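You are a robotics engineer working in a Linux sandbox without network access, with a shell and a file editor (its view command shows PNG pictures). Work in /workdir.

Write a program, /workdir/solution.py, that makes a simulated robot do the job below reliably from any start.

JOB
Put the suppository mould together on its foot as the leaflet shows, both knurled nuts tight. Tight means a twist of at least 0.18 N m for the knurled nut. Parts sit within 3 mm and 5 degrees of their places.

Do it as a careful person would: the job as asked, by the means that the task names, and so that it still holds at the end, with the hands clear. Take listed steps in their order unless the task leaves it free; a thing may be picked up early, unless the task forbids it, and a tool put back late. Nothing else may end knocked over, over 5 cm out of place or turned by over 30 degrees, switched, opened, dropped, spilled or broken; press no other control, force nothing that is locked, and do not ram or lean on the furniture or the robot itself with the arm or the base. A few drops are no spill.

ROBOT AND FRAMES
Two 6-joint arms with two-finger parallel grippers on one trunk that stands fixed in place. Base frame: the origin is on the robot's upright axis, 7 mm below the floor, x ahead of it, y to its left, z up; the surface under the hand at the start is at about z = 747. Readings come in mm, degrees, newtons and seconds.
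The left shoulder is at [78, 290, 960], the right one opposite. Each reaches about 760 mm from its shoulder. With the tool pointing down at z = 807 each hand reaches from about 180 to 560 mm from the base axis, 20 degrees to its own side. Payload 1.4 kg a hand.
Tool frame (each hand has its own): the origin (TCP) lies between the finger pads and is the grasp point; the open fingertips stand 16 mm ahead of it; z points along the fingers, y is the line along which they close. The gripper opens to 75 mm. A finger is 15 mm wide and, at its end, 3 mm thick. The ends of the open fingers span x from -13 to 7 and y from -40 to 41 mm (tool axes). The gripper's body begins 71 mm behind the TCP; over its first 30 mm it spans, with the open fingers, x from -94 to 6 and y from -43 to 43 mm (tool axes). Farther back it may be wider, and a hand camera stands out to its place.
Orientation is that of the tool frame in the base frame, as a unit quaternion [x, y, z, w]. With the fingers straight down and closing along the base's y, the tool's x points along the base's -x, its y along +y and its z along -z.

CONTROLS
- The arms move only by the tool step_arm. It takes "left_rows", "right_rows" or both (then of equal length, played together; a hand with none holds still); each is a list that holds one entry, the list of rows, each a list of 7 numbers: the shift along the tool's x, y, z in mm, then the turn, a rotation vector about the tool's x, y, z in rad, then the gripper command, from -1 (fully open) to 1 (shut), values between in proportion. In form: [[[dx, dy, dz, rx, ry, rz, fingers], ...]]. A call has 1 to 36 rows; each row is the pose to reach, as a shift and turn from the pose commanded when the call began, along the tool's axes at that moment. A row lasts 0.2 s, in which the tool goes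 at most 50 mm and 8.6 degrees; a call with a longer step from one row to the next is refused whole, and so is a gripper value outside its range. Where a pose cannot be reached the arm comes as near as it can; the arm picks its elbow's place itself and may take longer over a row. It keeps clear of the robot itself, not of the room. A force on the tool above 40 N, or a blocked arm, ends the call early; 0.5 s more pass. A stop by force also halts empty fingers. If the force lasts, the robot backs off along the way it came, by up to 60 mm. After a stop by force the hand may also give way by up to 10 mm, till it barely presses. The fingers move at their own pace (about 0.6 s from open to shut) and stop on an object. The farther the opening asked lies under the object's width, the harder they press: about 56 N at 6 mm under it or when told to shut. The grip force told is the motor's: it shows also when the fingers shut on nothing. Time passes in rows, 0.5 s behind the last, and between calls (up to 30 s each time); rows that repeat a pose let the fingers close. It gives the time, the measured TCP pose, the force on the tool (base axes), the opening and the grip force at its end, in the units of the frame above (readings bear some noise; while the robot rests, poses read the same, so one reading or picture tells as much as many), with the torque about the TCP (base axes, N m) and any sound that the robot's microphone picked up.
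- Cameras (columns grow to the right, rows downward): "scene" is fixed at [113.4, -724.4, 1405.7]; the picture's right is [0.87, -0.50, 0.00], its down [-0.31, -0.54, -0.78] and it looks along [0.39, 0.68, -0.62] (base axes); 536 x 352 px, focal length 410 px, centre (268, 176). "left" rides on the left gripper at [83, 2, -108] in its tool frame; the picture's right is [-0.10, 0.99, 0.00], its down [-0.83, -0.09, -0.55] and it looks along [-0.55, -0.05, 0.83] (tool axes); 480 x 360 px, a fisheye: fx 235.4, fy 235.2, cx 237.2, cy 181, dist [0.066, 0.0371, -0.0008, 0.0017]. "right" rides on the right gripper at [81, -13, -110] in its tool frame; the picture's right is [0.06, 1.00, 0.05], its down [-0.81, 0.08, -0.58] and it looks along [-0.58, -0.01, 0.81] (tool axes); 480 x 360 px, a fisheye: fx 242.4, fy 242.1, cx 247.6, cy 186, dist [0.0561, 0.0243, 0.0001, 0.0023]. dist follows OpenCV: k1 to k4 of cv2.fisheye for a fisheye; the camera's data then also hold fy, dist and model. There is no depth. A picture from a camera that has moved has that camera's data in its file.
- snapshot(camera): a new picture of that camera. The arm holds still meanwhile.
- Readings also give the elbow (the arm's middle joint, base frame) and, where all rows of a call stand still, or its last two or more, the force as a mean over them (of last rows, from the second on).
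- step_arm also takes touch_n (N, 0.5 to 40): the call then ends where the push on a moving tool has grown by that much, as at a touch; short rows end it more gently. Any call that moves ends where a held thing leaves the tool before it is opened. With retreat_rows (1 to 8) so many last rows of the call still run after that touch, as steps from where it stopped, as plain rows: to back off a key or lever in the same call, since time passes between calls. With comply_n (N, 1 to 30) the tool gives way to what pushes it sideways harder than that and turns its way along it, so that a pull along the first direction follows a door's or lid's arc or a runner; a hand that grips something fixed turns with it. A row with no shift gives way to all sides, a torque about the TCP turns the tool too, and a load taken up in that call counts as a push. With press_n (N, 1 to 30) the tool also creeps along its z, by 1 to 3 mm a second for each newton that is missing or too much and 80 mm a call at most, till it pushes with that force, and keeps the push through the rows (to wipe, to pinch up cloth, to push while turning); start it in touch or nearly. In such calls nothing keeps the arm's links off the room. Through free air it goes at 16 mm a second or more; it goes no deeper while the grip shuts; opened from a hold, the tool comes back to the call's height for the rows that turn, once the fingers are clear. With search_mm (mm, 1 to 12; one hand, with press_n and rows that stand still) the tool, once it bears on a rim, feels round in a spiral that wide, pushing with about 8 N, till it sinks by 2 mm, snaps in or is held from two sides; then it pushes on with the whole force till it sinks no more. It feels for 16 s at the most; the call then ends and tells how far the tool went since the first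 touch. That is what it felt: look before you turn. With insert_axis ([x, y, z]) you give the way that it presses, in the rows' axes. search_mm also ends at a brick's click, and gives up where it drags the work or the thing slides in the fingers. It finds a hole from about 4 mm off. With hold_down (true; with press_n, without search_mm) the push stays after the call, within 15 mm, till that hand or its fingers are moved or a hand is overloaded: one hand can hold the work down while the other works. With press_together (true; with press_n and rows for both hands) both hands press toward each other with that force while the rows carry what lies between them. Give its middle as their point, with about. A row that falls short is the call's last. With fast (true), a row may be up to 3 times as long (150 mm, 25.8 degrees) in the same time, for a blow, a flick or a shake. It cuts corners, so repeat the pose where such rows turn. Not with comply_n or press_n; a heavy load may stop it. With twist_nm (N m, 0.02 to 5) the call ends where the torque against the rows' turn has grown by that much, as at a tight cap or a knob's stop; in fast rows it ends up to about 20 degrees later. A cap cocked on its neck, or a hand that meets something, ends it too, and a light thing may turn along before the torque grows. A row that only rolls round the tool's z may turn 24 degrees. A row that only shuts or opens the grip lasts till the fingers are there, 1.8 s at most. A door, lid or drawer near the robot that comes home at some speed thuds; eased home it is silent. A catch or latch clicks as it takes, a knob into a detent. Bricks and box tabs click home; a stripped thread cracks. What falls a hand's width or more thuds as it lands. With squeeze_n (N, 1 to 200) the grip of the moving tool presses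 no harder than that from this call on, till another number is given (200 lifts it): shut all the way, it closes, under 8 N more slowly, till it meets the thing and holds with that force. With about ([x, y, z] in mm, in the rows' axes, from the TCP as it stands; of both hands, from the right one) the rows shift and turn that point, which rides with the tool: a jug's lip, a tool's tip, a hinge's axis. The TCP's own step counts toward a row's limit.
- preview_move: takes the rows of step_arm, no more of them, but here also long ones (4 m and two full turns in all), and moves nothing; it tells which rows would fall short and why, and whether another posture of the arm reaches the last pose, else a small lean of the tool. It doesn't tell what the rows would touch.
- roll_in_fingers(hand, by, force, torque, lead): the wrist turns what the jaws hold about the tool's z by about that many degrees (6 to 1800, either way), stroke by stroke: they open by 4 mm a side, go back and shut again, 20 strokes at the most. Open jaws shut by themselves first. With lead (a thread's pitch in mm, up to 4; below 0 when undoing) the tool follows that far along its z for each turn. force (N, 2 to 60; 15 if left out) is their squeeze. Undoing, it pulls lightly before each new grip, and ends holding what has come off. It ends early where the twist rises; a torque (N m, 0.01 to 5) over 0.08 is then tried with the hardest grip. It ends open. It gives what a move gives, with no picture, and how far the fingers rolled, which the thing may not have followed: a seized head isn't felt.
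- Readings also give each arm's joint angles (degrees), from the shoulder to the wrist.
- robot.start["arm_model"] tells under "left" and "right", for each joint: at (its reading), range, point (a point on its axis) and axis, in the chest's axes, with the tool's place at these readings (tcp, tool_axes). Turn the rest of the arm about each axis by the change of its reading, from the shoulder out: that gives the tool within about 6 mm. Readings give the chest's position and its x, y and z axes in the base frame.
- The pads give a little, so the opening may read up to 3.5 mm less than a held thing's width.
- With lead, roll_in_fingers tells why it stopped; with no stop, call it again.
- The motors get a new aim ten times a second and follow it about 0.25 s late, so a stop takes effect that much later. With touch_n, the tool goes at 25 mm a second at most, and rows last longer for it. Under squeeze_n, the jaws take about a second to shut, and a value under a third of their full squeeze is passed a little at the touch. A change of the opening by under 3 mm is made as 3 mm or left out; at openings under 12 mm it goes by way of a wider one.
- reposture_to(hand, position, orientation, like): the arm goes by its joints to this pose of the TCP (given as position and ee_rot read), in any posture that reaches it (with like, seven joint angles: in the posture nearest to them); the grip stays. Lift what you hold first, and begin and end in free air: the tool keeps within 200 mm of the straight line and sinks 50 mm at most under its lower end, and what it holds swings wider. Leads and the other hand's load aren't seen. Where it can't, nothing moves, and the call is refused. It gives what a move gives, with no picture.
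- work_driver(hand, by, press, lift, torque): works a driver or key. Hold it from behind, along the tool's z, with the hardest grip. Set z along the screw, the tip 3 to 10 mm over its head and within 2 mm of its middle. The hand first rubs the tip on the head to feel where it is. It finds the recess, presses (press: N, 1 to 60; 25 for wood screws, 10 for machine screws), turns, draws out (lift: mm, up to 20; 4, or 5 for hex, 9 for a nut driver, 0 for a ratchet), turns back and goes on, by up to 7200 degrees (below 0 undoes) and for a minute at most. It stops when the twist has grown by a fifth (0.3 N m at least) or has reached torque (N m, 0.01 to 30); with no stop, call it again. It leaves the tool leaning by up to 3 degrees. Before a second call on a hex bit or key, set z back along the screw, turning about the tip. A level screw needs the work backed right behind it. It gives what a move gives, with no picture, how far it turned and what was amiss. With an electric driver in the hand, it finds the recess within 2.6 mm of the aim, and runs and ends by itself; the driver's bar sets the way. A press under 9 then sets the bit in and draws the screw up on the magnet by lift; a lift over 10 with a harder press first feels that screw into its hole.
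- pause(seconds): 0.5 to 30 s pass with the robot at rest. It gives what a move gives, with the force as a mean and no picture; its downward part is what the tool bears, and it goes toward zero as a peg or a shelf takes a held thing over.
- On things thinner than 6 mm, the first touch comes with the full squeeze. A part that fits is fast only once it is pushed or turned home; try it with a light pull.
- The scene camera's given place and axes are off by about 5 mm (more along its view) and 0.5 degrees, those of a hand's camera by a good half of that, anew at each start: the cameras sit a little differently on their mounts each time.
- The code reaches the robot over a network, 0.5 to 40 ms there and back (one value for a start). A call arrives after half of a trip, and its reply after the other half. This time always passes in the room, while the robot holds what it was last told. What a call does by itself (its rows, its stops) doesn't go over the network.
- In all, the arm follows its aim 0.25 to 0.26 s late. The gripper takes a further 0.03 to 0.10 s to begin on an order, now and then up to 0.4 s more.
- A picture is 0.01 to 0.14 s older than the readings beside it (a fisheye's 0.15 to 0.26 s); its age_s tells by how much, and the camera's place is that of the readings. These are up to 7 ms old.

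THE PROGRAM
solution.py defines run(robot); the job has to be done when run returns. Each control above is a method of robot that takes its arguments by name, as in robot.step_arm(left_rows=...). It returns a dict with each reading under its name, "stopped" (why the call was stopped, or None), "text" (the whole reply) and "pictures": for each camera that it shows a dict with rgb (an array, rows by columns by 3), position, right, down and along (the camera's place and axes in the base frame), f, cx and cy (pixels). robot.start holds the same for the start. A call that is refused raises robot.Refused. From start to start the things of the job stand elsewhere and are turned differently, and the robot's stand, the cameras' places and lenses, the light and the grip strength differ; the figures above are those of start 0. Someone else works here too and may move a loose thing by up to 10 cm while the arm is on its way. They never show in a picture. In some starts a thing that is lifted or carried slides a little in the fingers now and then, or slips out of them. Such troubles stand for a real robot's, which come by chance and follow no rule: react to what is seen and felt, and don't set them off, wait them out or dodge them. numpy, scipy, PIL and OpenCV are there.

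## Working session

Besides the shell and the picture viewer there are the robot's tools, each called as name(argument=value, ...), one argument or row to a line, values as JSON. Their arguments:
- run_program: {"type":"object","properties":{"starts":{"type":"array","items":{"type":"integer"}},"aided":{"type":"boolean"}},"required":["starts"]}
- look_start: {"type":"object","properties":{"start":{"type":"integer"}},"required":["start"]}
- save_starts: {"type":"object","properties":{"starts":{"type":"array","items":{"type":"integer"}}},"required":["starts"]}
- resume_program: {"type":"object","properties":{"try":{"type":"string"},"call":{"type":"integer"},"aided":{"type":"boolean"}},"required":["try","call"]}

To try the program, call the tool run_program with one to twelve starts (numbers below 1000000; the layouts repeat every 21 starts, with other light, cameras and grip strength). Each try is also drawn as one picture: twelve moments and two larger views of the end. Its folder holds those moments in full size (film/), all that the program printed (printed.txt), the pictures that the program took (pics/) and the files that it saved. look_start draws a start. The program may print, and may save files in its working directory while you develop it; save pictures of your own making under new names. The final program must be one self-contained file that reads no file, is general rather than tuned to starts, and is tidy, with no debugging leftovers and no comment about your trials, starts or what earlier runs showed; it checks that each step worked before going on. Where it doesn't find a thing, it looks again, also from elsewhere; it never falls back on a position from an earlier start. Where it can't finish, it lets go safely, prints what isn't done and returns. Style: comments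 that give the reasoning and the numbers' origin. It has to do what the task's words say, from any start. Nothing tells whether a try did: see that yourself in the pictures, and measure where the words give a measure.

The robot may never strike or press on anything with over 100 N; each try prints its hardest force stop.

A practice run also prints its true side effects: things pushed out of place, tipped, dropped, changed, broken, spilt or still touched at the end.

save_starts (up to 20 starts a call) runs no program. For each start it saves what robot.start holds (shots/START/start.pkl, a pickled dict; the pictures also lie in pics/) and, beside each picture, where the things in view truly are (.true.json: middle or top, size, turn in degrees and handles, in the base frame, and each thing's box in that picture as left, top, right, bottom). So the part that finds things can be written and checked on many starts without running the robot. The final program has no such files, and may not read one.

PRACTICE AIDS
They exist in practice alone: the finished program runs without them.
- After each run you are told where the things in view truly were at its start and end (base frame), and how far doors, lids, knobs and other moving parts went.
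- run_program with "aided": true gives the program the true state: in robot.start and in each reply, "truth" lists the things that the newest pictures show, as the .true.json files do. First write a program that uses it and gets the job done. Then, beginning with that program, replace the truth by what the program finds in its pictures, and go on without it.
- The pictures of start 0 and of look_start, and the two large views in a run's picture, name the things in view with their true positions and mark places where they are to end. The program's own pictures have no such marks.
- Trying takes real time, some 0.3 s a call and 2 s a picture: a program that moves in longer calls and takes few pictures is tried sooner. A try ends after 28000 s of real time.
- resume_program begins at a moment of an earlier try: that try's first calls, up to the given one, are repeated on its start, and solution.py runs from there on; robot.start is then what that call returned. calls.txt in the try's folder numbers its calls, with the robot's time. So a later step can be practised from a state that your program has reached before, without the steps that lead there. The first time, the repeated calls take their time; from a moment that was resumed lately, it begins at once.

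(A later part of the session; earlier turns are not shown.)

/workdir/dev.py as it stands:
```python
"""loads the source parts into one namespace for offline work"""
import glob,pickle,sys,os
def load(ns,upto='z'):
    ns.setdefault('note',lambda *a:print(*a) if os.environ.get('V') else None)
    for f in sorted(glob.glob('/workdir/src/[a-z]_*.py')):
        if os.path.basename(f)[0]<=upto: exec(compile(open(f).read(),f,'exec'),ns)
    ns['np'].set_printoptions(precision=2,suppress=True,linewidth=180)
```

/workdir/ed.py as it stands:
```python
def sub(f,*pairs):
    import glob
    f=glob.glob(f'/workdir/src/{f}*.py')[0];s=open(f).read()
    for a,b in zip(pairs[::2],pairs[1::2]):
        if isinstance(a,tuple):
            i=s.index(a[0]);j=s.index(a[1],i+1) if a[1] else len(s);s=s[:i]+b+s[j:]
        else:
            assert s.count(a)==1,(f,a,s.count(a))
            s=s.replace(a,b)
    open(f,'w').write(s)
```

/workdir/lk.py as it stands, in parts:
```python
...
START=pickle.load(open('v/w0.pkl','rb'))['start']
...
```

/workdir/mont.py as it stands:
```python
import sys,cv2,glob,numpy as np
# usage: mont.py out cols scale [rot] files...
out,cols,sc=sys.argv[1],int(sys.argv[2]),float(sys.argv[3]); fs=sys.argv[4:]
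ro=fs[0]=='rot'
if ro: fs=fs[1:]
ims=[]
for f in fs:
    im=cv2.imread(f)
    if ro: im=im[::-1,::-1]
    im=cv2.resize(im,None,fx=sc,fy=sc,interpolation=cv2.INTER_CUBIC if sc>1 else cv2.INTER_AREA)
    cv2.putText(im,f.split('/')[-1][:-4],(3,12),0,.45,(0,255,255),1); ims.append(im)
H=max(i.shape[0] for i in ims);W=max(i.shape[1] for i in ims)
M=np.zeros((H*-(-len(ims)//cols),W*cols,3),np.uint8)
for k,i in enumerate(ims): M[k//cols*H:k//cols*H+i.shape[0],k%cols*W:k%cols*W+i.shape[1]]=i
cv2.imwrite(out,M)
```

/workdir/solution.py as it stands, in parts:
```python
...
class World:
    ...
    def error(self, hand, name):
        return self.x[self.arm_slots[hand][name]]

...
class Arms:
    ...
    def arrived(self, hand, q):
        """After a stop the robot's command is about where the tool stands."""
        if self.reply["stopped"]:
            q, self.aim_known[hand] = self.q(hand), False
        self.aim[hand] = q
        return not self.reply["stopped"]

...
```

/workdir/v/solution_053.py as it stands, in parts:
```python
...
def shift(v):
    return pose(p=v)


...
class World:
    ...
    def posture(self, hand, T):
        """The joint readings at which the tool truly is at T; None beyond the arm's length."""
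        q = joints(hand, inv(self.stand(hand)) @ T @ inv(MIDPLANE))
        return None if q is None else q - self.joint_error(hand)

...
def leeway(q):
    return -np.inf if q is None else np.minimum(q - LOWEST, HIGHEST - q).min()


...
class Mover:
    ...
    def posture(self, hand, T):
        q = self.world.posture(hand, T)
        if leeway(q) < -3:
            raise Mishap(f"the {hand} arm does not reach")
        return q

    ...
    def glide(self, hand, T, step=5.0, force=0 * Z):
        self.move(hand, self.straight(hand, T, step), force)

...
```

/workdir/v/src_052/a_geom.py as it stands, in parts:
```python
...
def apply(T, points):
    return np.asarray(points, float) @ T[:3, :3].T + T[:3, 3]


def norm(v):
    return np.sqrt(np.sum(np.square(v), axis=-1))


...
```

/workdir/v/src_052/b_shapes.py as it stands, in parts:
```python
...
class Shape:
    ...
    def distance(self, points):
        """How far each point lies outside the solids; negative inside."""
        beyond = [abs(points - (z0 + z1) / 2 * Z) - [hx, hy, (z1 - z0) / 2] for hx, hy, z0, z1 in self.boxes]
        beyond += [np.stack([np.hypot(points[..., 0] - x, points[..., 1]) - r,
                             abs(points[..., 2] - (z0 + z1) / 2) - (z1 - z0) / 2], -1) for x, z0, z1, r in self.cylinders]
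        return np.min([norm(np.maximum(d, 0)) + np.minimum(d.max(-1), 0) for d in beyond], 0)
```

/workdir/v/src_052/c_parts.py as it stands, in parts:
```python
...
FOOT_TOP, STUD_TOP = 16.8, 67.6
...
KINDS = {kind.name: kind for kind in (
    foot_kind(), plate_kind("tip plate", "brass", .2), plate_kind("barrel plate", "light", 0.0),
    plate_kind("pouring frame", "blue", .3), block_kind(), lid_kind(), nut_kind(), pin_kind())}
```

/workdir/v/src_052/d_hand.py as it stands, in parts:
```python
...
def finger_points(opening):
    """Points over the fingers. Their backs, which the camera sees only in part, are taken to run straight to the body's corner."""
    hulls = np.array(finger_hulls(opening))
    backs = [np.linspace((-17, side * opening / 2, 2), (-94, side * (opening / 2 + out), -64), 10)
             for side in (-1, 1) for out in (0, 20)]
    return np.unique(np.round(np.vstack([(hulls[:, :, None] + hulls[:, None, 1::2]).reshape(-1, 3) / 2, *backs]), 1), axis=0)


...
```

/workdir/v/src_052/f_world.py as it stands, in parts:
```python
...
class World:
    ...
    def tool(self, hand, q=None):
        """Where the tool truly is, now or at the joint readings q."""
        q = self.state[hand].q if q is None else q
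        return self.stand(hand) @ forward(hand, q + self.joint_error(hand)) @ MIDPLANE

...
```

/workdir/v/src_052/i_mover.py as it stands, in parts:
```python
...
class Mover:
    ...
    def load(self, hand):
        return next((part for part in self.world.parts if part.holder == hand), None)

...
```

run_program(
  starts=[97,117,119,120,121,122,123,124,125,126,127],
)

```text
start 97: the program ran to its end; ended at 1485 s after 526 calls; force stops 0; side effects: none; picture: runs/055_start97/film.png
truly, at the start (base frame, mm): tip plate middle [572.0, 146.0, 744.0], turned -161.0 degrees; barrel plate middle [580.0, -392.0, 746.0], turned -93.0 degrees; pouring frame middle [381.0, 140.0, 742.0], turned 27.0 degrees; guide pin middle [631.0, -247.0, 744.0], turned 122.0 degrees; guide pin middle [399.0, -105.0, 744.0], turned -84.0 degrees; dust lid middle [362.0, -259.0, 750.0], turned 145.0 degrees; knurled nut middle [535.0, -271.0, 751.0], turned -97.0 degrees; knurled nut middle [529.0, -348.0, 751.0], turned -94.0 degrees; pin block middle [463.0, 31.0, 754.0], turned -140.0 degrees; mould foot middle [530.0, -119.0, 770.0], turned -98.0 degrees
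truly, at the end (base frame, mm): tip plate middle [474.0, -176.0, 760.0], turned 103.0 degrees; barrel plate middle [474.0, -175.0, 776.0], turned -77.0 degrees; pouring frame middle [474.0, -175.0, 789.0], turned 103.0 degrees; guide pin middle [462.0, -124.0, 783.0], turned 60.0 degrees; guide pin middle [486.0, -227.0, 783.0], turned 28.0 degrees; dust lid middle [474.0, -176.0, 801.0], turned 103.0 degrees; knurled nut middle [491.0, -249.0, 808.0], turned -143.0 degrees; knurled nut middle [457.0, -103.0, 808.0], turned -123.0 degrees; mould foot middle [474.0, -176.0, 770.0], turned -77.0 degrees
The mould is together and both nuts are tight.
1758 0

start 117: the program ran to its end; ended at 1736 s after 627 calls; force stops 0; side effects: none; picture: runs/055_start117/film.png
truly, at the start (base frame, mm): tip plate middle [353.0, 78.0, 756.0], turned -83.0 degrees; barrel plate middle [563.0, -298.0, 758.0], turned 5.0 degrees; pouring frame middle [498.0, 152.0, 754.0], turned 173.0 degrees; guide pin middle [510.0, 254.0, 755.0], turned -18.0 degrees; guide pin middle [437.0, -142.0, 755.0], turned 52.0 degrees; dust lid middle [438.0, -403.0, 762.0], turned 6.0 degrees; knurled nut middle [420.0, -179.0, 763.0], turned -170.0 degrees; knurled nut middle [344.0, -170.0, 763.0], turned -20.0 degrees; pin block middle [437.0, -3.0, 766.0], turned -79.0 degrees; mould foot middle [563.0, -134.0, 782.0], turned -90.0 degrees
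truly, at the end (base frame, mm): tip plate middle [462.0, -212.0, 773.0], turned -101.0 degrees; barrel plate middle [463.0, -212.0, 788.0], turned 79.0 degrees; pouring frame middle [463.0, -212.0, 802.0], turned 79.0 degrees; guide pin middle [452.0, -265.0, 795.0], turned 35.0 degrees; guide pin middle [472.0, -159.0, 796.0], turned 36.0 degrees; dust lid middle [462.0, -212.0, 814.0], turned 79.0 degrees; knurled nut middle [477.0, -136.0, 822.0], turned 77.0 degrees; knurled nut middle [448.0, -288.0, 822.0], turned -87.0 degrees; mould foot middle [463.0, -212.0, 782.0], turned -101.0 degrees
The mould is together and both nuts are tight.
2149 0

start 119: the program ran to its end; ended at 1892 s after 661 calls; force stops 0; side effects: none; picture: runs/055_start119/film.png
truly, at the start (base frame, mm): tip plate middle [687.0, -373.0, 744.0], turned -91.0 degrees; barrel plate middle [316.0, 254.0, 746.0], turned -17.0 degrees; pouring frame middle [523.0, 347.0, 742.0], turned -159.0 degrees; guide pin middle [288.0, 3.0, 744.0], turned 35.0 degrees; guide pin middle [491.0, -229.0, 744.0], turned -38.0 degrees; dust lid middle [486.0, -351.0, 750.0], turned -44.0 degrees; knurled nut middle [469.0, -151.0, 752.0], turned -145.0 degrees; knurled nut middle [387.0, -215.0, 752.0], turned -132.0 degrees; pin block middle [447.0, 103.0, 755.0], turned -77.0 degrees; mould foot middle [567.0, -41.0, 772.0], turned -93.0 degrees
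truly, at the end (base frame, mm): tip plate middle [454.0, -151.0, 762.0], turned 101.0 degrees; barrel plate middle [454.0, -152.0, 779.0], turned 101.0 degrees; pouring frame middle [454.0, -151.0, 793.0], turned 101.0 degrees; guide pin middle [465.0, -207.0, 786.0], turned 79.0 degrees; guide pin middle [443.0, -96.0, 786.0], turned 25.0 degrees; dust lid middle [454.0, -152.0, 806.0], turned -79.0 degrees; knurled nut middle [439.0, -72.0, 813.0], turned 67.0 degrees; knurled nut middle [469.0, -232.0, 813.0], turned -33.0 degrees; mould foot middle [454.0, -152.0, 772.0], turned -79.0 degrees; pin block middle [447.0, 103.0, 755.0], turned -77.0 degrees
The mould is together and both nuts are tight.
2164 3

start 120: the program ran to its end; ended at 1513 s after 527 calls; force stops 0; side effects: none; picture: runs/055_start120/film.png
truly, at the start (base frame, mm): tip plate middle [483.0, 41.0, 748.0], turned 56.0 degrees; barrel plate middle [534.0, -539.0, 751.0], turned 75.0 degrees; pouring frame middle [648.0, -10.0, 746.0], turned 30.0 degrees; guide pin middle [357.0, -189.0, 748.0], turned -25.0 degrees; guide pin middle [294.0, -100.0, 748.0], turned 42.0 degrees; dust lid middle [406.0, -620.0, 755.0], turned -4.0 degrees; knurled nut middle [467.0, -503.0, 756.0], turned -47.0 degrees; knurled nut middle [197.0, -333.0, 756.0], turned -110.0 degrees; pin block middle [366.0, -271.0, 788.0], turned 92.0 degrees; mould foot middle [497.0, -294.0, 776.0], turned -89.0 degrees
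truly, at the end (base frame, mm): tip plate middle [497.0, -294.0, 766.0], turned 91.0 degrees; barrel plate middle [497.0, -294.0, 783.0], turned -89.0 degrees; pouring frame middle [497.0, -294.0, 798.0], turned 91.0 degrees; guide pin middle [496.0, -238.0, 790.0], turned 30.0 degrees; guide pin middle [498.0, -351.0, 790.0], turned 127.0 degrees; dust lid middle [497.0, -294.0, 810.0], turned -89.0 degrees; knurled nut middle [498.0, -375.0, 818.0], turned 163.0 degrees; knurled nut middle [496.0, -212.0, 818.0], turned -14.0 degrees; pin block middle [366.0, -271.0, 788.0], turned 92.0 degrees; mould foot middle [497.0, -293.0, 776.0], turned -89.0 degrees
The mould is together and both nuts are tight.
1924 3

start 121: the program ran to its end; ended at 1795 s after 623 calls; force stops 0; side effects: none; picture: runs/055_start121/film.png
truly, at the start (base frame, mm): tip plate middle [599.0, -192.0, 746.0], turned 119.0 degrees; barrel plate middle [391.0, 265.0, 748.0], turned -134.0 degrees; pouring frame middle [564.0, 306.0, 744.0], turned 95.0 degrees; guide pin middle [461.0, 79.0, 745.0], turned -41.0 degrees; guide pin middle [509.0, 251.0, 745.0], turned -158.0 degrees; dust lid middle [431.0, -133.0, 752.0], turned -19.0 degrees; knurled nut middle [407.0, 10.0, 753.0], turned -21.0 degrees; knurled nut middle [349.0, 108.0, 753.0], turned -39.0 degrees; pin block middle [418.0, 154.0, 756.0], turned -82.0 degrees; mould foot middle [534.0, 66.0, 772.0], turned -101.0 degrees
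truly, at the end (base frame, mm): tip plate middle [407.0, -145.0, 762.0], turned -119.0 degrees; barrel plate middle [407.0, -144.0, 778.0], turned -119.0 degrees; pouring frame middle [407.0, -144.0, 791.0], turned 61.0 degrees; guide pin middle [432.0, -98.0, 785.0], turned -38.0 degrees; guide pin middle [382.0, -190.0, 785.0], turned 8.0 degrees; dust lid middle [407.0, -144.0, 803.0], turned -119.0 degrees; knurled nut middle [444.0, -78.0, 810.0], turned -115.0 degrees; knurled nut middle [371.0, -210.0, 810.0], turned -7.0 degrees; pin block middle [418.0, 154.0, 756.0], turned -82.0 degrees; mould foot middle [408.0, -144.0, 772.0], turned -119.0 degrees
The mould is together and both nuts are tight.
2167 0

start 122: the program ran to its end; ended at 1830 s after 616 calls; force stops 0; side effects: none; picture: runs/055_start122/film.png
truly, at the start (base frame, mm): tip plate middle [674.0, -98.0, 752.0], turned 85.0 degrees; barrel plate middle [627.0, -378.0, 753.0], turned 122.0 degrees; pouring frame middle [400.0, 169.0, 750.0], turned -160.0 degrees; guide pin middle [619.0, 65.0, 751.0], turned -138.0 degrees; guide pin middle [580.0, 185.0, 751.0], turned -60.0 degrees; dust lid middle [496.0, -351.0, 757.0], turned -174.0 degrees; knurled nut middle [426.0, -296.0, 759.0], turned 101.0 degrees; knurled nut middle [500.0, -514.0, 759.0], turned -141.0 degrees; pin block middle [430.0, -29.0, 761.0], turned -30.0 degrees; mould foot middle [537.0, -158.0, 778.0], turned -107.0 degrees
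truly, at the end (base frame, mm): tip plate middle [491.0, -224.0, 768.0], turned 99.0 degrees; barrel plate middle [491.0, -223.0, 784.0], turned -81.0 degrees; pouring frame middle [491.0, -223.0, 797.0], turned -81.0 degrees; guide pin middle [483.0, -171.0, 791.0], turned 23.0 degrees; guide pin middle [499.0, -275.0, 791.0], turned 83.0 degrees; dust lid middle [491.0, -223.0, 809.0], turned -81.0 degrees; knurled nut middle [503.0, -299.0, 816.0], turned 179.0 degrees; knurled nut middle [480.0, -148.0, 816.0], turned 165.0 degrees; mould foot middle [491.0, -223.0, 778.0], turned -81.0 degrees
The mould is together and both nuts are tight.
2126 1

start 123: the program ran to its end; ended at 1860 s after 636 calls; force stops 0; side effects: none; picture: runs/055_start123/film.png
truly, at the start (base frame, mm): tip plate middle [531.0, 333.0, 755.0], turned 148.0 degrees; barrel plate middle [376.0, 370.0, 757.0], turned -83.0 degrees; pouring frame middle [632.0, -283.0, 753.0], turned -111.0 degrees; guide pin middle [330.0, 138.0, 755.0], turned -167.0 degrees; guide pin middle [375.0, 2.0, 755.0], turned 36.0 degrees; dust lid middle [450.0, 41.0, 761.0], turned 128.0 degrees; knurled nut middle [367.0, 67.0, 763.0], turned 3.0 degrees; knurled nut middle [493.0, -120.0, 763.0], turned -15.0 degrees; pin block middle [405.0, 189.0, 765.0], turned -86.0 degrees; mould foot middle [567.0, 84.0, 782.0], turned -68.0 degrees
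truly, at the end (base frame, mm): tip plate middle [482.0, 273.0, 772.0], turned 102.0 degrees; barrel plate middle [482.0, 273.0, 789.0], turned -78.0 degrees; pouring frame middle [482.0, 274.0, 803.0], turned -78.0 degrees; guide pin middle [472.0, 327.0, 796.0], turned 27.0 degrees; guide pin middle [493.0, 220.0, 796.0], turned 150.0 degrees; dust lid middle [482.0, 273.0, 815.0], turned 102.0 degrees; knurled nut middle [499.0, 196.0, 823.0], turned -106.0 degrees; knurled nut middle [467.0, 351.0, 823.0], turned 84.0 degrees; mould foot middle [483.0, 274.0, 782.0], turned -78.0 degrees; pin block middle [405.0, 189.0, 765.0], turned -86.0 degrees
The mould is together and both nuts are tight.
2195 0

start 124: the program ran to its end; ended at 1986 s after 694 calls; force stops 0; side effects: none; picture: runs/055_start124/film.png
truly, at the start (base frame, mm): tip plate middle [296.0, 81.0, 744.0], turned -38.0 degrees; barrel plate middle [624.0, -311.0, 746.0], turned 131.0 degrees; pouring frame middle [528.0, 150.0, 742.0], turned -108.0 degrees; guide pin middle [442.0, -108.0, 743.0], turned -171.0 degrees; guide pin middle [469.0, -242.0, 743.0], turned 60.0 degrees; dust lid middle [374.0, -171.0, 750.0], turned -145.0 degrees; knurled nut middle [616.0, -153.0, 751.0], turned -139.0 degrees; knurled nut middle [479.0, -364.0, 751.0], turned 14.0 degrees; pin block middle [433.0, 21.0, 754.0], turned -87.0 degrees; mould foot middle [540.0, -76.0, 771.0], turned -88.0 degrees
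truly, at the end (base frame, mm): tip plate middle [452.0, -187.0, 761.0], turned -90.0 degrees; barrel plate middle [452.0, -186.0, 777.0], turned -90.0 degrees; pouring frame middle [452.0, -186.0, 792.0], turned -90.0 degrees; guide pin middle [452.0, -131.0, 785.0], turned 21.0 degrees; guide pin middle [452.0, -241.0, 785.0], turned 132.0 degrees; dust lid middle [451.0, -186.0, 804.0], turned -90.0 degrees; knurled nut middle [453.0, -107.0, 812.0], turned 134.0 degrees; knurled nut middle [453.0, -266.0, 812.0], turned -153.0 degrees; mould foot middle [453.0, -186.0, 771.0], turned -90.0 degrees
The mould is together and both nuts are tight.
2223 2

start 125: the program ran to its end; ended at 2198 s after 764 calls; force stops 0; side effects: none; picture: runs/055_start125/film.png
truly, at the start (base frame, mm): tip plate middle [579.0, 167.0, 746.0], turned 76.0 degrees; barrel plate middle [664.0, -385.0, 748.0], turned 117.0 degrees; pouring frame middle [424.0, 163.0, 744.0], turned 104.0 degrees; guide pin middle [511.0, -196.0, 746.0], turned -41.0 degrees; guide pin middle [374.0, -92.0, 746.0], turned -23.0 degrees; dust lid middle [533.0, -334.0, 752.0], turned -127.0 degrees; knurled nut middle [444.0, -267.0, 754.0], turned -174.0 degrees; knurled nut middle [498.0, -151.0, 754.0], turned 171.0 degrees; pin block middle [463.0, -7.0, 756.0], turned -122.0 degrees
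truly, at the end (base frame, mm): tip plate middle [461.0, -253.0, 763.0], turned -111.0 degrees; barrel plate middle [460.0, -253.0, 779.0], turned -110.0 degrees; pouring frame middle [460.0, -253.0, 792.0], turned -110.0 degrees; guide pin middle [442.0, -303.0, 786.0], turned 173.0 degrees; guide pin middle [479.0, -203.0, 786.0], turned 56.0 degrees; dust lid middle [460.0, -253.0, 804.0], turned -110.0 degrees; knurled nut middle [434.0, -325.0, 812.0], turned -152.0 degrees; knurled nut middle [487.0, -181.0, 812.0], turned -178.0 degrees; mould foot middle [461.0, -253.0, 773.0], turned -110.0 degrees; scrap tray middle [408.0, 771.0, 753.0], turned -81.0 degrees
The mould is together and both nuts are tight.
2402 0

start 126: the program ran to its end; ended at 2273 s after 800 calls; force stops 0; side effects: none; picture: runs/055_start126/film.png
truly, at the start (base frame, mm): tip plate middle [477.0, 156.0, 754.0], turned 107.0 degrees; barrel plate middle [678.0, -182.0, 756.0], turned -92.0 degrees; pouring frame middle [639.0, 131.0, 752.0], turned 96.0 degrees; guide pin middle [470.0, -330.0, 753.0], turned 166.0 degrees; guide pin middle [399.0, -88.0, 753.0], turned -11.0 degrees; dust lid middle [444.0, -413.0, 759.0], turned 111.0 degrees; knurled nut middle [439.0, -177.0, 761.0], turned 52.0 degrees; knurled nut middle [440.0, 31.0, 761.0], turned 170.0 degrees; pin block middle [496.0, -13.0, 763.0], turned -136.0 degrees; mould foot middle [574.0, -147.0, 779.0], turned -100.0 degrees
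truly, at the end (base frame, mm): tip plate middle [495.0, -206.0, 770.0], turned -80.0 degrees; barrel plate middle [495.0, -206.0, 785.0], turned -80.0 degrees; pouring frame middle [495.0, -206.0, 798.0], turned 100.0 degrees; guide pin middle [503.0, -256.0, 791.0], turned 49.0 degrees; guide pin middle [487.0, -156.0, 791.0], turned -15.0 degrees; dust lid middle [495.0, -206.0, 809.0], turned 100.0 degrees; knurled nut middle [508.0, -278.0, 816.0], turned -92.0 degrees; knurled nut middle [483.0, -134.0, 816.0], turned 25.0 degrees; mould foot middle [495.0, -206.0, 779.0], turned -80.0 degrees
The mould is together and both nuts are tight.
2455 4

start 127: the program ran to its end; ended at 2307 s after 826 calls; force stops 0; side effects: none; picture: runs/055_start127/film.png
truly, at the start (base frame, mm): tip plate middle [409.0, -367.0, 746.0], turned 97.0 degrees; barrel plate middle [560.0, 231.0, 748.0], turned -138.0 degrees; pouring frame middle [326.0, 46.0, 744.0], turned 117.0 degrees; guide pin middle [419.0, -158.0, 745.0], turned 64.0 degrees; guide pin middle [482.0, -229.0, 745.0], turned 93.0 degrees; dust lid middle [557.0, -309.0, 752.0], turned 79.0 degrees; knurled nut middle [684.0, -165.0, 754.0], turned -68.0 degrees; knurled nut middle [659.0, 62.0, 754.0], turned -148.0 degrees; pin block middle [484.0, -39.0, 756.0], turned -72.0 degrees; mould foot middle [606.0, -113.0, 774.0], turned -96.0 degrees
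truly, at the end (base frame, mm): tip plate middle [478.0, -325.0, 763.0], turned 75.0 degrees; barrel plate middle [478.0, -324.0, 780.0], turned -105.0 degrees; pouring frame middle [478.0, -324.0, 795.0], turned 75.0 degrees; guide pin middle [463.0, -379.0, 787.0], turned 15.0 degrees; guide pin middle [493.0, -270.0, 787.0], turned -30.0 degrees; dust lid middle [479.0, -325.0, 807.0], turned -105.0 degrees; knurled nut middle [500.0, -246.0, 815.0], turned 68.0 degrees; knurled nut middle [457.0, -403.0, 815.0], turned 41.0 degrees; mould foot middle [479.0, -324.0, 774.0], turned -105.0 degrees
The mould is together and both nuts are tight.
2551 2
```

```bash
cd /workdir && cp v/solution_053.py solution.py; grep "MISHAP" runs/055_*/notes.txt | sed 's/runs.055_start//; s/.notes.txt//' | cut -c1-130; python3 - <<'E'
import glob,re
for f in sorted(glob.glob('runs/055_*/notes.txt')):
    L=open(f).read().splitlines();tw=[];last=None
    for l in L:
        if ' twists ' in l: last=eval(l[l.index('['):].replace('np.float64',''))
        if '  tight ' in l: tw.append(round(last[-1],2))
    print(f[5:18],tw)
E
```

```text
119:44 MISHAP the nut has been moved
119:185 MISHAP the right arm stopped: stopped in row 12 (right hand): the held thing left the tool; the commanded pose is now the 
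119:237 MISHAP the mould is not where it was
120:180 MISHAP the guide pin has turned in the fingers
120:351 MISHAP the right arm stopped: stopped in row 9 (right hand): the held thing left the tool; the commanded pose is now the m
120:366 MISHAP the right arm stopped: stopped in row 6 (right hand): the held thing left the tool; the commanded pose is now the m
122:53 MISHAP the right arm stopped: stopped in row 13 (right hand): the held thing left the tool; the commanded pose is now the m
124:296 MISHAP the right arm stopped: stopped in row 12 (right hand): the held thing left the tool; the commanded pose is now the 
124:317 MISHAP the right arm stopped: stopped in row 6 (right hand): the held thing left the tool; the commanded pose is now the m
126:179 MISHAP the right arm stopped: stopped in row 8 (right hand): the held thing left the tool; the commanded pose is now the m
126:199 MISHAP the right arm stopped: stopped in row 6 (right hand): the held thing left the tool; the commanded pose is now the m
126:486 MISHAP the right arm stopped: stopped in row 11 (right hand): the held thing left the tool; the commanded pose is now the 
126:497 MISHAP the nut has been moved
127:452 MISHAP the right arm stopped: stopped in row 8 (right hand): the held thing left the tool; the commanded pose is now the m
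127:496 MISHAP the nut has been moved
055_start117/ [0.44, 0.45]
055_start119/ [0.44, 0.41]
055_start120/ [0.38, 0.52]
055_start121/ [0.38, 0.46]
055_start122/ [0.43, 0.4]
055_start123/ [0.38, 0.42]
055_start124/ [0.39, 0.4]
055_start125/ [0.39, 0.44]
055_start126/ [0.39, 0.41]
055_start127/ [0.43, 0.41]
055_start97/n [0.42, 0.44]
```

```bash
cd /workdir && export OMP_NUM_THREADS=1 OPENBLAS_NUM_THREADS=1 && cat > t50.py <<'E'
from lk import *
import re
rows=[]
for f in sorted(glob.glob('runs/0[45][0459]_*/notes.txt')):
    run=f.split('/')[1];L=open(f).read().splitlines();foot=False
    for i,l in enumerate(L):
        if ' pull ' in l: foot=' foot ' in l;lean=l.split('lean')[1].split()[0]
        if '  moved ' in l and foot:
            c=int(l.split()[0]);d=pickle.load(open(f'runs/{run}/look{c:04d}.pkl','rb'));st={h:SimpleNamespace(**a) for h,a in d['state'].items()}
            w=World(SimpleNamespace(robot=SimpleNamespace(start=START),state=lambda:st));w.x=d['x'];w.foot.holder,w.foot.T=d['parts'][0]
            tip=apply(w.tool(d['hand']),finger_points(0))
            rows.append((round(w.distance(w.foot,tip).min(),1),round(tip[:,2].min()-w.table-STUD_TOP*w.scale,1),run,c,lean,L[i+2][:28],'STOP' if 'stopped' in L[i+3] else ''))
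print(len(rows),np.percentile([r[1] for r in rows],[0,10,50,90,100]))
for r in sorted(rows):
    if r[-1] or 'pull' in r[5] and 'foot' not in r[5]: print(*r)
E
python3 t50.py; python3 mont.py v/m.png 2 .6 runs/050_start98/look0193.jpg runs/055_start119/look0184.jpg
```

```text
270 [-8.9  -5.8  -1.45  2.1  16.6 ]
-2.2 -3.8 044_start83 308 0.01 308 pull left tip plate [-39 
-1.4 -6.2 050_start98 193 0.01 193 pull right tip plate [   STOP
-1.0 -2.8 044_start77 231 0.00 231 pull right tip plate [   STOP
1.5 -0.2 055_start119 184 0.02 184 pull right tip plate [   STOP
1.7 -0.6 055_start122 127 0.01 127 pull right tip plate [   
2.2 0.6 055_start125 255 0.01 255 pull left tip plate [-39 
3.7 1.9 050_start101 107 0.01 107 pull right tip plate [-3 
3.7 2.0 044_start80 85 0.02 85 pull right tip plate [-39 
4.3 -1.8 050_start104 252 0.01 252 pull left tip plate [-39 
```

View /workdir/v/m.png

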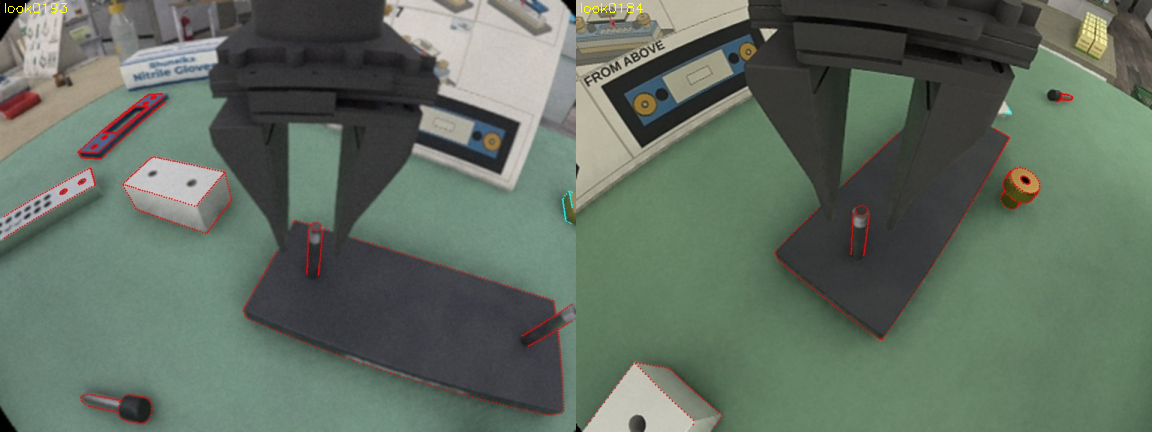

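```bash
cd /workdir && export OMP_NUM_THREADS=1 OPENBLAS_NUM_THREADS=1 && python3 - <<'E'
from ed import sub
sub('i_','''        if opening is not None:
            self.arms.opening[hand] = opening
''','''        T = self.world.tool(hand)
        at_stud = self.world.distance(self.world.foot, apply(T, finger_points(0))).min() < 12
        if at_stud and leeway(self.world.posture(hand, shift(35 * Z) @ T)) > 0:
            self.glide(hand, shift(35 * Z) @ T)     # or fingers that shut on the way would take the foot along
        if opening is not None:
            self.arms.opening[hand] = opening
''')
import glob
for f in sorted(glob.glob('runs/0[45][059]_*/notes.txt')):
    run=f.split('/')[1]
    if run[:3] not in('049','050','055'): continue
    L=open(f).read().splitlines();act='';held=False;out=[]
    for l in L:
        w=l.split()
        if len(w)<2: continue
        if w[1] in('pick','pull','fit','set','seek'): act=' '.join(x for x in w[1:5] if x.isalpha() and x not in('left','right','way'))
        if w[1] in('pick','pull','seated','tight') : held=False
        if w[1]=='in': held=True
        if 'left the tool' in l:
            if not held: out.append(f'{w[0]} EMPTY({act})')
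            held=False
        if w[1]=='GONE': out.append(f'{w[0]} gone {w[2]}({act})')
    if out: print(run[4:],'; '.join(out)[:260])
E
```

```text
start88 46 gone pouring(pick pouring frame)
start91 258 gone barrel(pick barrel plate)
start95 259 gone guide(set down guide pin)
start104 359 gone pouring(pick pouring frame)
start97 207 gone barrel(pick barrel plate)
start98 194 EMPTY(pull tip plate)
start119 44 gone nut(pick nut); 185 EMPTY(pull tip plate)
start126 497 gone nut(pick nut)
start127 496 gone nut(pick nut)
```

```bash
cd /workdir && export OMP_NUM_THREADS=1 OPENBLAS_NUM_THREADS=1 && cat > t51.py <<'E'
from dev import *
load(globals(),'c')
for R in sorted(sum([glob.glob(f'runs/{a}_start*') for a in sys.argv[1:]],[])):
    cs=sorted(int(f.split('ck')[-1][:-4]) for f in glob.glob(R+'/ck*.pkl'));L=open(R+'/notes.txt').read().splitlines();prev=None;out=[]
    for c in cs:
        d=pickle.load(open(f'{R}/ck{c}.pkl','rb'))['parts']
        if prev:
            acts=' | '.join(' '.join(l.split()[1:5]) for l in L if l.split()[0].isdigit() and pc<=int(l.split()[0])<c and l.split()[1] in('pick','pull','seek','set','fit'))
            for a,b in zip(prev,d):
                if a['holder']==b['holder']=='table' and a['name'].split()[0] not in acts:
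                    k=KINDS[a['name']];m=norm(apply(a['T'],k.hull)-apply(b['T'],k.hull)).max()
                    if m>9: out.append(f"{pc}-{c} {a['name']} {m:.0f} [{acts[:26]}]")
        prev,pc=d,c
    if out: print(R[9:],'; '.join(out)[:330])
E
python3 t51.py 049 050 055
```

```text
start94 377-395 pin block 43 [pull left barrel plate]; 428-457 guide pin 10 [pick left pouring frame | ]Traceback (most recent call last):
  File "/workdir/t51.py", line 8, in <module>
    acts=' | '.join(' '.join(l.split()[1:5]) for l in L if l.split()[0].isdigit() and pc<=int(l.split()[0])<c and l.split()[1] in('pick','pull','seek','set','fit'))
  File "/workdir/t51.py", line 8, in <genexpr>
    acts=' | '.join(' '.join(l.split()[1:5]) for l in L if l.split()[0].isdigit() and pc<=int(l.split()[0])<c and l.split()[1] in('pick','pull','seek','set','fit'))
                                                           ~~~~~~~~~^^^
IndexError: list index out of range
```

```bash
cd /workdir && export OMP_NUM_THREADS=1 OPENBLAS_NUM_THREADS=1 && sed -i 's/if l.split()\[0\].isdigit()/if l[:1].isdigit()/' t51.py && python3 t51.py 049 050 055
```

```text
start94 377-395 pin block 43 [pull left barrel plate]; 428-457 guide pin 10 [pick left pouring frame | ]
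```

```bash
cd /workdir && python3 - <<'E'
from ed import sub
sub('g_','''            if self.arrived(hand, chunk[-1]):
                continue
            return self.reply["stopped"]
''','''            if not self.arrived(hand, chunk[-1]):
                return self.reply["stopped"]
''')
sub('l_','''        """The job allows 3 mm and 5 degrees; some of that is left for the camera's error. Holes and studs centre the round parts."""
''','''        """The job allows 3 mm and 5 degrees; some of that is left for the camera's error.
        Holes and studs centre the round parts."""
''')
E
python3 build.py final; python3 - <<'E'
import ast,re,collections
s=open('/workdir/solution.py').read();t=ast.parse(s);n=collections.Counter(re.findall(r'[A-Za-z_]\w*',s))
names={x.name for x in ast.walk(t) if isinstance(x,(ast.FunctionDef,ast.ClassDef))}|{x.id for x in ast.walk(t) if isinstance(x,ast.Name)}|{x.attr for x in ast.walk(t) if isinstance(x,ast.Attribute) and isinstance(x.ctx,ast.Store)}
print('once:',[k for k in names if n[k]==1 and k not in dir(__builtins__)])
for f in ast.walk(t):
    if isinstance(f,ast.FunctionDef):
        st={x.id for x in ast.walk(f) if isinstance(x,ast.Name) and isinstance(x.ctx,ast.Store)}|{a.arg for a in f.args.args};ld={x.id for x in ast.walk(f) if isinstance(x,ast.Name) and isinstance(x.ctx,ast.Load)}
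        if st-ld-{'_','self'}: print(f.name,st-ld-{'_','self'})
E
grep -n -i -E "#.*\b(trial|run[s]? |start [0-9]|earlier|debug|todo)|print\(" solution.py | cut -c1-150; sed -n 30,98p src/c_parts.py | grep -n "#\|\"\"\"" | cut -c1-170; tail -22 solution.py
```

```text
once: []
edges {'eye'}
hides {'eye', 'grow'}
1917:# A nut that runs freely reads up to 0.12 N m, which is friction in the joints, and the pads slip on
2279:                print(f"While withdrawing, {mishap}.")
2294:        print(f"Giving up: {error!r}.")
2297:    print("Not done: " + ", ".join(undone) + "." if undone else "The mould is together and both nuts are tight.")
2:        """The number of the way of lying that is nearest to the pose T."""
6:        """After what turn about the vertical it looks the same again when it lies that way."""
13:    """sides: how well the lower edges show; the polished walls mirror the mat."""
32:    """The origin is at the tip, z runs to the head."""
49:    """After a fall it may also rest on its knob, on one long edge, or on both."""
53:    shape.box(41, 14, 0, LID_PLUG, top=none, bottom=none, upright=0.0).rectangle(41, 14, 0, -1, wall=0)   # it shows from below only
59:    """The block that the pins are kept in. It is no part of the mould, only something to keep clear of."""
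            try:
                action()
            except (Mishap, self.robot.Refused) as mishap:
                print(f"While withdrawing, {mishap}.")


def run(robot):
    job = Job(robot)
    try:
        job.survey()
        for _ in range(2):
            for step in job.steps:
                if not step.done:
                    job.accomplish(step)
            job.review()
            if all(step.done for step in job.steps):
                break
    except Exception as error:      # whatever it was, the hands still have to let go and come clear
        print(f"Giving up: {error!r}.")
    job.withdraw()
    undone = [step.name for step in job.steps if not step.done]
    print("Not done: " + ", ".join(undone) + "." if undone else "The mould is together and both nuts are tight.")
```

run_program(
  starts=[1020,1021,1022,1023,1024,1025,1026,1027,1028,1043],
)

```text
start 1020: the program ran to its end; ended at 2593 s after 846 calls; force stops 0; side effects: none; picture: runs/056_start1020/film.png
truly, at the start (base frame, mm): tip plate middle [353.0, 78.0, 756.0], turned -83.0 degrees; barrel plate middle [563.0, -298.0, 758.0], turned 5.0 degrees; pouring frame middle [498.0, 152.0, 754.0], turned 173.0 degrees; guide pin middle [510.0, 254.0, 755.0], turned -18.0 degrees; guide pin middle [437.0, -142.0, 755.0], turned 52.0 degrees; dust lid middle [438.0, -403.0, 762.0], turned 6.0 degrees; knurled nut middle [420.0, -179.0, 763.0], turned -170.0 degrees; knurled nut middle [344.0, -170.0, 763.0], turned -20.0 degrees; pin block middle [437.0, -3.0, 766.0], turned -79.0 degrees; mould foot middle [563.0, -134.0, 782.0], turned -90.0 degrees; leaflet middle [749.0, -58.0, 872.0], turned -88.0 degrees
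truly, at the end (base frame, mm): tip plate middle [444.0, -234.0, 773.0], turned -123.0 degrees; barrel plate middle [443.0, -234.0, 788.0], turned 57.0 degrees; pouring frame middle [444.0, -234.0, 802.0], turned 57.0 degrees; guide pin middle [414.0, -278.0, 795.0], turned 37.0 degrees; guide pin middle [473.0, -189.0, 795.0], turned 47.0 degrees; dust lid middle [443.0, -234.0, 814.0], turned 57.0 degrees; knurled nut middle [486.0, -170.0, 822.0], turned -156.0 degrees; knurled nut middle [401.0, -299.0, 822.0], turned -107.0 degrees; mould foot middle [444.0, -235.0, 782.0], turned -123.0 degrees
The mould is together and both nuts are tight.

start 1021: the program ran to its end; ended at 1660 s after 587 calls; force stops 0; side effects: none; picture: runs/056_start1021/film.png
truly, at the start (base frame, mm): tip plate middle [572.0, 146.0, 744.0], turned -161.0 degrees; barrel plate middle [580.0, -392.0, 746.0], turned -93.0 degrees; pouring frame middle [381.0, 140.0, 742.0], turned 27.0 degrees; guide pin middle [631.0, -247.0, 744.0], turned 122.0 degrees; guide pin middle [399.0, -105.0, 744.0], turned -84.0 degrees; dust lid middle [362.0, -259.0, 750.0], turned 145.0 degrees; knurled nut middle [535.0, -271.0, 751.0], turned -97.0 degrees; knurled nut middle [529.0, -348.0, 751.0], turned -94.0 degrees; pin block middle [463.0, 31.0, 754.0], turned -140.0 degrees; mould foot middle [530.0, -119.0, 770.0], turned -98.0 degrees
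truly, at the end (base frame, mm): tip plate middle [465.0, -217.0, 760.0], turned -93.0 degrees; barrel plate middle [465.0, -216.0, 776.0], turned 87.0 degrees; pouring frame middle [465.0, -216.0, 789.0], turned 87.0 degrees; guide pin middle [468.0, -164.0, 783.0], turned 103.0 degrees; guide pin middle [463.0, -268.0, 783.0], turned 12.0 degrees; dust lid middle [466.0, -216.0, 801.0], turned 87.0 degrees; knurled nut middle [462.0, -292.0, 808.0], turned -140.0 degrees; knurled nut middle [469.0, -141.0, 808.0], turned -115.0 degrees; mould foot middle [466.0, -216.0, 770.0], turned -93.0 degrees
The mould is together and both nuts are tight.

start 1022: the program ran to its end; ended at 1880 s after 658 calls; force stops 0; side effects: none; picture: runs/056_start1022/film.png
truly, at the start (base frame, mm): tip plate middle [687.0, -373.0, 744.0], turned -91.0 degrees; barrel plate middle [316.0, 254.0, 746.0], turned -17.0 degrees; pouring frame middle [523.0, 347.0, 742.0], turned -159.0 degrees; guide pin middle [288.0, 3.0, 744.0], turned 35.0 degrees; guide pin middle [491.0, -229.0, 744.0], turned -38.0 degrees; dust lid middle [486.0, -351.0, 750.0], turned -44.0 degrees; knurled nut middle [469.0, -151.0, 752.0], turned -145.0 degrees; knurled nut middle [387.0, -215.0, 752.0], turned -132.0 degrees; pin block middle [447.0, 103.0, 755.0], turned -77.0 degrees; mould foot middle [567.0, -41.0, 772.0], turned -93.0 degrees
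truly, at the end (base frame, mm): tip plate middle [459.0, -159.0, 762.0], turned 93.0 degrees; barrel plate middle [459.0, -159.0, 779.0], turned -87.0 degrees; pouring frame middle [459.0, -159.0, 793.0], turned 93.0 degrees; guide pin middle [462.0, -216.0, 786.0], turned 71.0 degrees; guide pin middle [456.0, -103.0, 786.0], turned -42.0 degrees; dust lid middle [459.0, -159.0, 806.0], turned 93.0 degrees; knurled nut middle [455.0, -79.0, 813.0], turned 62.0 degrees; knurled nut middle [463.0, -241.0, 813.0], turned -72.0 degrees; mould foot middle [459.0, -160.0, 772.0], turned -87.0 degrees; pin block middle [447.0, 103.0, 755.0], turned -77.0 degrees
The mould is together and both nuts are tight.

start 1023: the program ran to its end; ended at 1262 s after 460 calls; force stops 0; side effects: none; picture: runs/056_start1023/film.png
truly, at the start (base frame, mm): tip plate middle [483.0, 41.0, 748.0], turned 56.0 degrees; barrel plate middle [534.0, -539.0, 751.0], turned 75.0 degrees; pouring frame middle [648.0, -10.0, 746.0], turned 30.0 degrees; guide pin middle [357.0, -189.0, 748.0], turned -25.0 degrees; guide pin middle [294.0, -100.0, 748.0], turned 42.0 degrees; dust lid middle [406.0, -620.0, 755.0], turned -4.0 degrees; knurled nut middle [467.0, -503.0, 756.0], turned -47.0 degrees; knurled nut middle [197.0, -333.0, 756.0], turned -110.0 degrees; pin block middle [366.0, -271.0, 788.0], turned 92.0 degrees; mould foot middle [497.0, -294.0, 776.0], turned -89.0 degrees
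truly, at the end (base frame, mm): tip plate middle [496.0, -293.0, 766.0], turned 91.0 degrees; barrel plate middle [496.0, -293.0, 783.0], turned -89.0 degrees; pouring frame middle [496.0, -293.0, 798.0], turned 91.0 degrees; guide pin middle [496.0, -237.0, 790.0], turned 28.0 degrees; guide pin middle [497.0, -350.0, 790.0], turned 129.0 degrees; dust lid middle [496.0, -293.0, 810.0], turned -89.0 degrees; knurled nut middle [498.0, -375.0, 818.0], turned 66.0 degrees; knurled nut middle [496.0, -212.0, 818.0], turned 3.0 degrees; pin block middle [366.0, -271.0, 788.0], turned 92.0 degrees; mould foot middle [497.0, -293.0, 776.0], turned -89.0 degrees
The mould is together and both nuts are tight.

start 1024: the program ran to its end; ended at 1702 s after 611 calls; force stops 0; side effects: none; picture: runs/056_start1024/film.png
truly, at the start (base frame, mm): tip plate middle [599.0, -192.0, 746.0], turned 119.0 degrees; barrel plate middle [391.0, 265.0, 748.0], turned -134.0 degrees; pouring frame middle [564.0, 306.0, 744.0], turned 95.0 degrees; guide pin middle [461.0, 79.0, 745.0], turned -41.0 degrees; guide pin middle [509.0, 251.0, 745.0], turned -158.0 degrees; dust lid middle [431.0, -133.0, 752.0], turned -19.0 degrees; knurled nut middle [407.0, 10.0, 753.0], turned -21.0 degrees; knurled nut middle [349.0, 108.0, 753.0], turned -39.0 degrees; pin block middle [418.0, 154.0, 756.0], turned -82.0 degrees; mould foot middle [534.0, 66.0, 772.0], turned -101.0 degrees
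truly, at the end (base frame, mm): tip plate middle [394.0, -158.0, 762.0], turned 58.0 degrees; barrel plate middle [395.0, -157.0, 778.0], turned -122.0 degrees; pouring frame middle [395.0, -157.0, 791.0], turned 58.0 degrees; guide pin middle [422.0, -112.0, 785.0], turned -42.0 degrees; guide pin middle [367.0, -202.0, 785.0], turned 13.0 degrees; dust lid middle [394.0, -157.0, 803.0], turned -122.0 degrees; knurled nut middle [435.0, -93.0, 810.0], turned -10.0 degrees; knurled nut middle [355.0, -222.0, 810.0], turned 153.0 degrees; mould foot middle [395.0, -157.0, 772.0], turned -122.0 degrees; pin block middle [418.0, 154.0, 756.0], turned -82.0 degrees
The mould is together and both nuts are tight.

start 1025: the program ran to its end; ended at 1883 s after 643 calls; force stops 0; side effects: none; picture: runs/056_start1025/film.png
truly, at the start (base frame, mm): tip plate middle [674.0, -98.0, 752.0], turned 85.0 degrees; barrel plate middle [627.0, -378.0, 753.0], turned 122.0 degrees; pouring frame middle [400.0, 169.0, 750.0], turned -160.0 degrees; guide pin middle [619.0, 65.0, 751.0], turned -138.0 degrees; guide pin middle [580.0, 185.0, 751.0], turned -60.0 degrees; dust lid middle [496.0, -351.0, 757.0], turned -174.0 degrees; knurled nut middle [426.0, -296.0, 759.0], turned 101.0 degrees; knurled nut middle [500.0, -514.0, 759.0], turned -141.0 degrees; pin block middle [430.0, -29.0, 761.0], turned -30.0 degrees; mould foot middle [537.0, -158.0, 778.0], turned -107.0 degrees
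truly, at the end (base frame, mm): tip plate middle [490.0, -203.0, 768.0], turned 100.0 degrees; barrel plate middle [490.0, -203.0, 784.0], turned -80.0 degrees; pouring frame middle [490.0, -203.0, 797.0], turned -80.0 degrees; guide pin middle [499.0, -255.0, 791.0], turned 28.0 degrees; guide pin middle [480.0, -151.0, 791.0], turned 91.0 degrees; dust lid middle [490.0, -202.0, 809.0], turned -80.0 degrees; knurled nut middle [504.0, -278.0, 816.0], turned -177.0 degrees; knurled nut middle [477.0, -128.0, 816.0], turned -2.0 degrees; mould foot middle [490.0, -203.0, 778.0], turned -80.0 degrees
The mould is together and both nuts are tight.

start 1026: the program ran to its end; ended at 1832 s after 639 calls; force stops 0; side effects: none; picture: runs/056_start1026/film.png
truly, at the start (base frame, mm): tip plate middle [531.0, 334.0, 755.0], turned 148.0 degrees; barrel plate middle [376.0, 370.0, 757.0], turned -83.0 degrees; pouring frame middle [632.0, -283.0, 753.0], turned -111.0 degrees; guide pin middle [329.0, 138.0, 755.0], turned -167.0 degrees; guide pin middle [375.0, 3.0, 755.0], turned 36.0 degrees; dust lid middle [450.0, 41.0, 761.0], turned 128.0 degrees; knurled nut middle [367.0, 67.0, 763.0], turned 3.0 degrees; knurled nut middle [493.0, -120.0, 763.0], turned -15.0 degrees; pin block middle [405.0, 189.0, 765.0], turned -86.0 degrees; mould foot middle [566.0, 84.0, 782.0], turned -68.0 degrees
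truly, at the end (base frame, mm): tip plate middle [485.0, 259.0, 772.0], turned 96.0 degrees; barrel plate middle [484.0, 259.0, 789.0], turned -84.0 degrees; pouring frame middle [484.0, 259.0, 803.0], turned -84.0 degrees; guide pin middle [479.0, 313.0, 796.0], turned 24.0 degrees; guide pin middle [490.0, 205.0, 796.0], turned 145.0 degrees; dust lid middle [484.0, 260.0, 815.0], turned 96.0 degrees; knurled nut middle [493.0, 180.0, 823.0], turned -99.0 degrees; knurled nut middle [476.0, 338.0, 823.0], turned 79.0 degrees; pin block middle [405.0, 189.0, 765.0], turned -86.0 degrees; mould foot middle [485.0, 259.0, 782.0], turned -84.0 degrees
The mould is together and both nuts are tight.

start 1027: the program ran to its end; ended at 2211 s after 781 calls; force stops 0; side effects: none; picture: runs/056_start1027/film.png
truly, at the start (base frame, mm): tip plate middle [296.0, 81.0, 744.0], turned -38.0 degrees; barrel plate middle [624.0, -311.0, 746.0], turned 131.0 degrees; pouring frame middle [528.0, 150.0, 742.0], turned -108.0 degrees; guide pin middle [442.0, -108.0, 743.0], turned -171.0 degrees; guide pin middle [469.0, -242.0, 743.0], turned 60.0 degrees; dust lid middle [374.0, -171.0, 750.0], turned -145.0 degrees; knurled nut middle [616.0, -153.0, 751.0], turned -139.0 degrees; knurled nut middle [479.0, -364.0, 751.0], turned 14.0 degrees; pin block middle [433.0, 21.0, 754.0], turned -87.0 degrees; mould foot middle [540.0, -76.0, 771.0], turned -88.0 degrees
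truly, at the end (base frame, mm): tip plate middle [454.0, -183.0, 761.0], turned -90.0 degrees; barrel plate middle [453.0, -183.0, 777.0], turned -90.0 degrees; pouring frame middle [453.0, -183.0, 792.0], turned -90.0 degrees; guide pin middle [453.0, -127.0, 785.0], turned 35.0 degrees; guide pin middle [454.0, -238.0, 785.0], turned 47.0 degrees; dust lid middle [453.0, -182.0, 804.0], turned -90.0 degrees; knurled nut middle [453.0, -104.0, 812.0], turned 104.0 degrees; knurled nut middle [454.0, -263.0, 812.0], turned -157.0 degrees; mould foot middle [454.0, -183.0, 771.0], turned -90.0 degrees
The mould is together and both nuts are tight.

start 1028: the program ran to its end; ended at 2010 s after 705 calls; force stops 0; side effects: none; picture: runs/056_start1028/film.png
truly, at the start (base frame, mm): tip plate middle [579.0, 167.0, 746.0], turned 76.0 degrees; barrel plate middle [664.0, -385.0, 748.0], turned 117.0 degrees; pouring frame middle [424.0, 163.0, 744.0], turned 104.0 degrees; guide pin middle [511.0, -196.0, 746.0], turned -41.0 degrees; guide pin middle [374.0, -92.0, 746.0], turned -23.0 degrees; dust lid middle [533.0, -334.0, 752.0], turned -127.0 degrees; knurled nut middle [444.0, -267.0, 754.0], turned -174.0 degrees; knurled nut middle [498.0, -151.0, 754.0], turned 171.0 degrees; pin block middle [463.0, -7.0, 756.0], turned -122.0 degrees
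truly, at the end (base frame, mm): tip plate middle [465.0, -175.0, 763.0], turned 95.0 degrees; barrel plate middle [464.0, -174.0, 779.0], turned -85.0 degrees; pouring frame middle [465.0, -174.0, 792.0], turned 95.0 degrees; guide pin middle [469.0, -228.0, 786.0], turned 54.0 degrees; guide pin middle [460.0, -122.0, 786.0], turned 26.0 degrees; dust lid middle [465.0, -174.0, 804.0], turned -85.0 degrees; knurled nut middle [472.0, -251.0, 812.0], turned 159.0 degrees; knurled nut middle [458.0, -98.0, 812.0], turned 128.0 degrees; mould foot middle [465.0, -175.0, 773.0], turned -85.0 degrees; scrap tray middle [408.0, 771.0, 753.0], turned -81.0 degrees
The mould is together and both nuts are tight.

start 1043: the program ran to its end; ended at 2079 s after 694 calls; force stops 0; side effects: none; picture: runs/056_start1043/film.png
truly, at the start (base frame, mm): tip plate middle [687.0, -373.0, 744.0], turned -91.0 degrees; barrel plate middle [316.0, 254.0, 746.0], turned -17.0 degrees; pouring frame middle [523.0, 347.0, 742.0], turned -159.0 degrees; guide pin middle [288.0, 3.0, 744.0], turned 35.0 degrees; guide pin middle [491.0, -229.0, 744.0], turned -38.0 degrees; dust lid middle [486.0, -351.0, 750.0], turned -44.0 degrees; knurled nut middle [469.0, -151.0, 752.0], turned -145.0 degrees; knurled nut middle [387.0, -215.0, 752.0], turned -132.0 degrees; pin block middle [447.0, 103.0, 755.0], turned -77.0 degrees; mould foot middle [567.0, -41.0, 772.0], turned -93.0 degrees; leaflet middle [752.0, 8.0, 865.0], turned -87.0 degrees
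truly, at the end (base frame, mm): tip plate middle [473.0, -172.0, 762.0], turned 99.0 degrees; barrel plate middle [474.0, -171.0, 779.0], turned -82.0 degrees; pouring frame middle [474.0, -171.0, 793.0], turned 98.0 degrees; guide pin middle [465.0, -115.0, 786.0], turned 78.0 degrees; guide pin middle [482.0, -227.0, 786.0], turned 26.0 degrees; dust lid middle [473.0, -170.0, 806.0], turned -82.0 degrees; knurled nut middle [462.0, -91.0, 813.0], turned 65.0 degrees; knurled nut middle [485.0, -251.0, 813.0], turned -22.0 degrees; mould foot middle [473.0, -171.0, 772.0], turned -82.0 degrees; pin block middle [447.0, 103.0, 755.0], turned -77.0 degrees
The mould is together and both nuts are tight.
```

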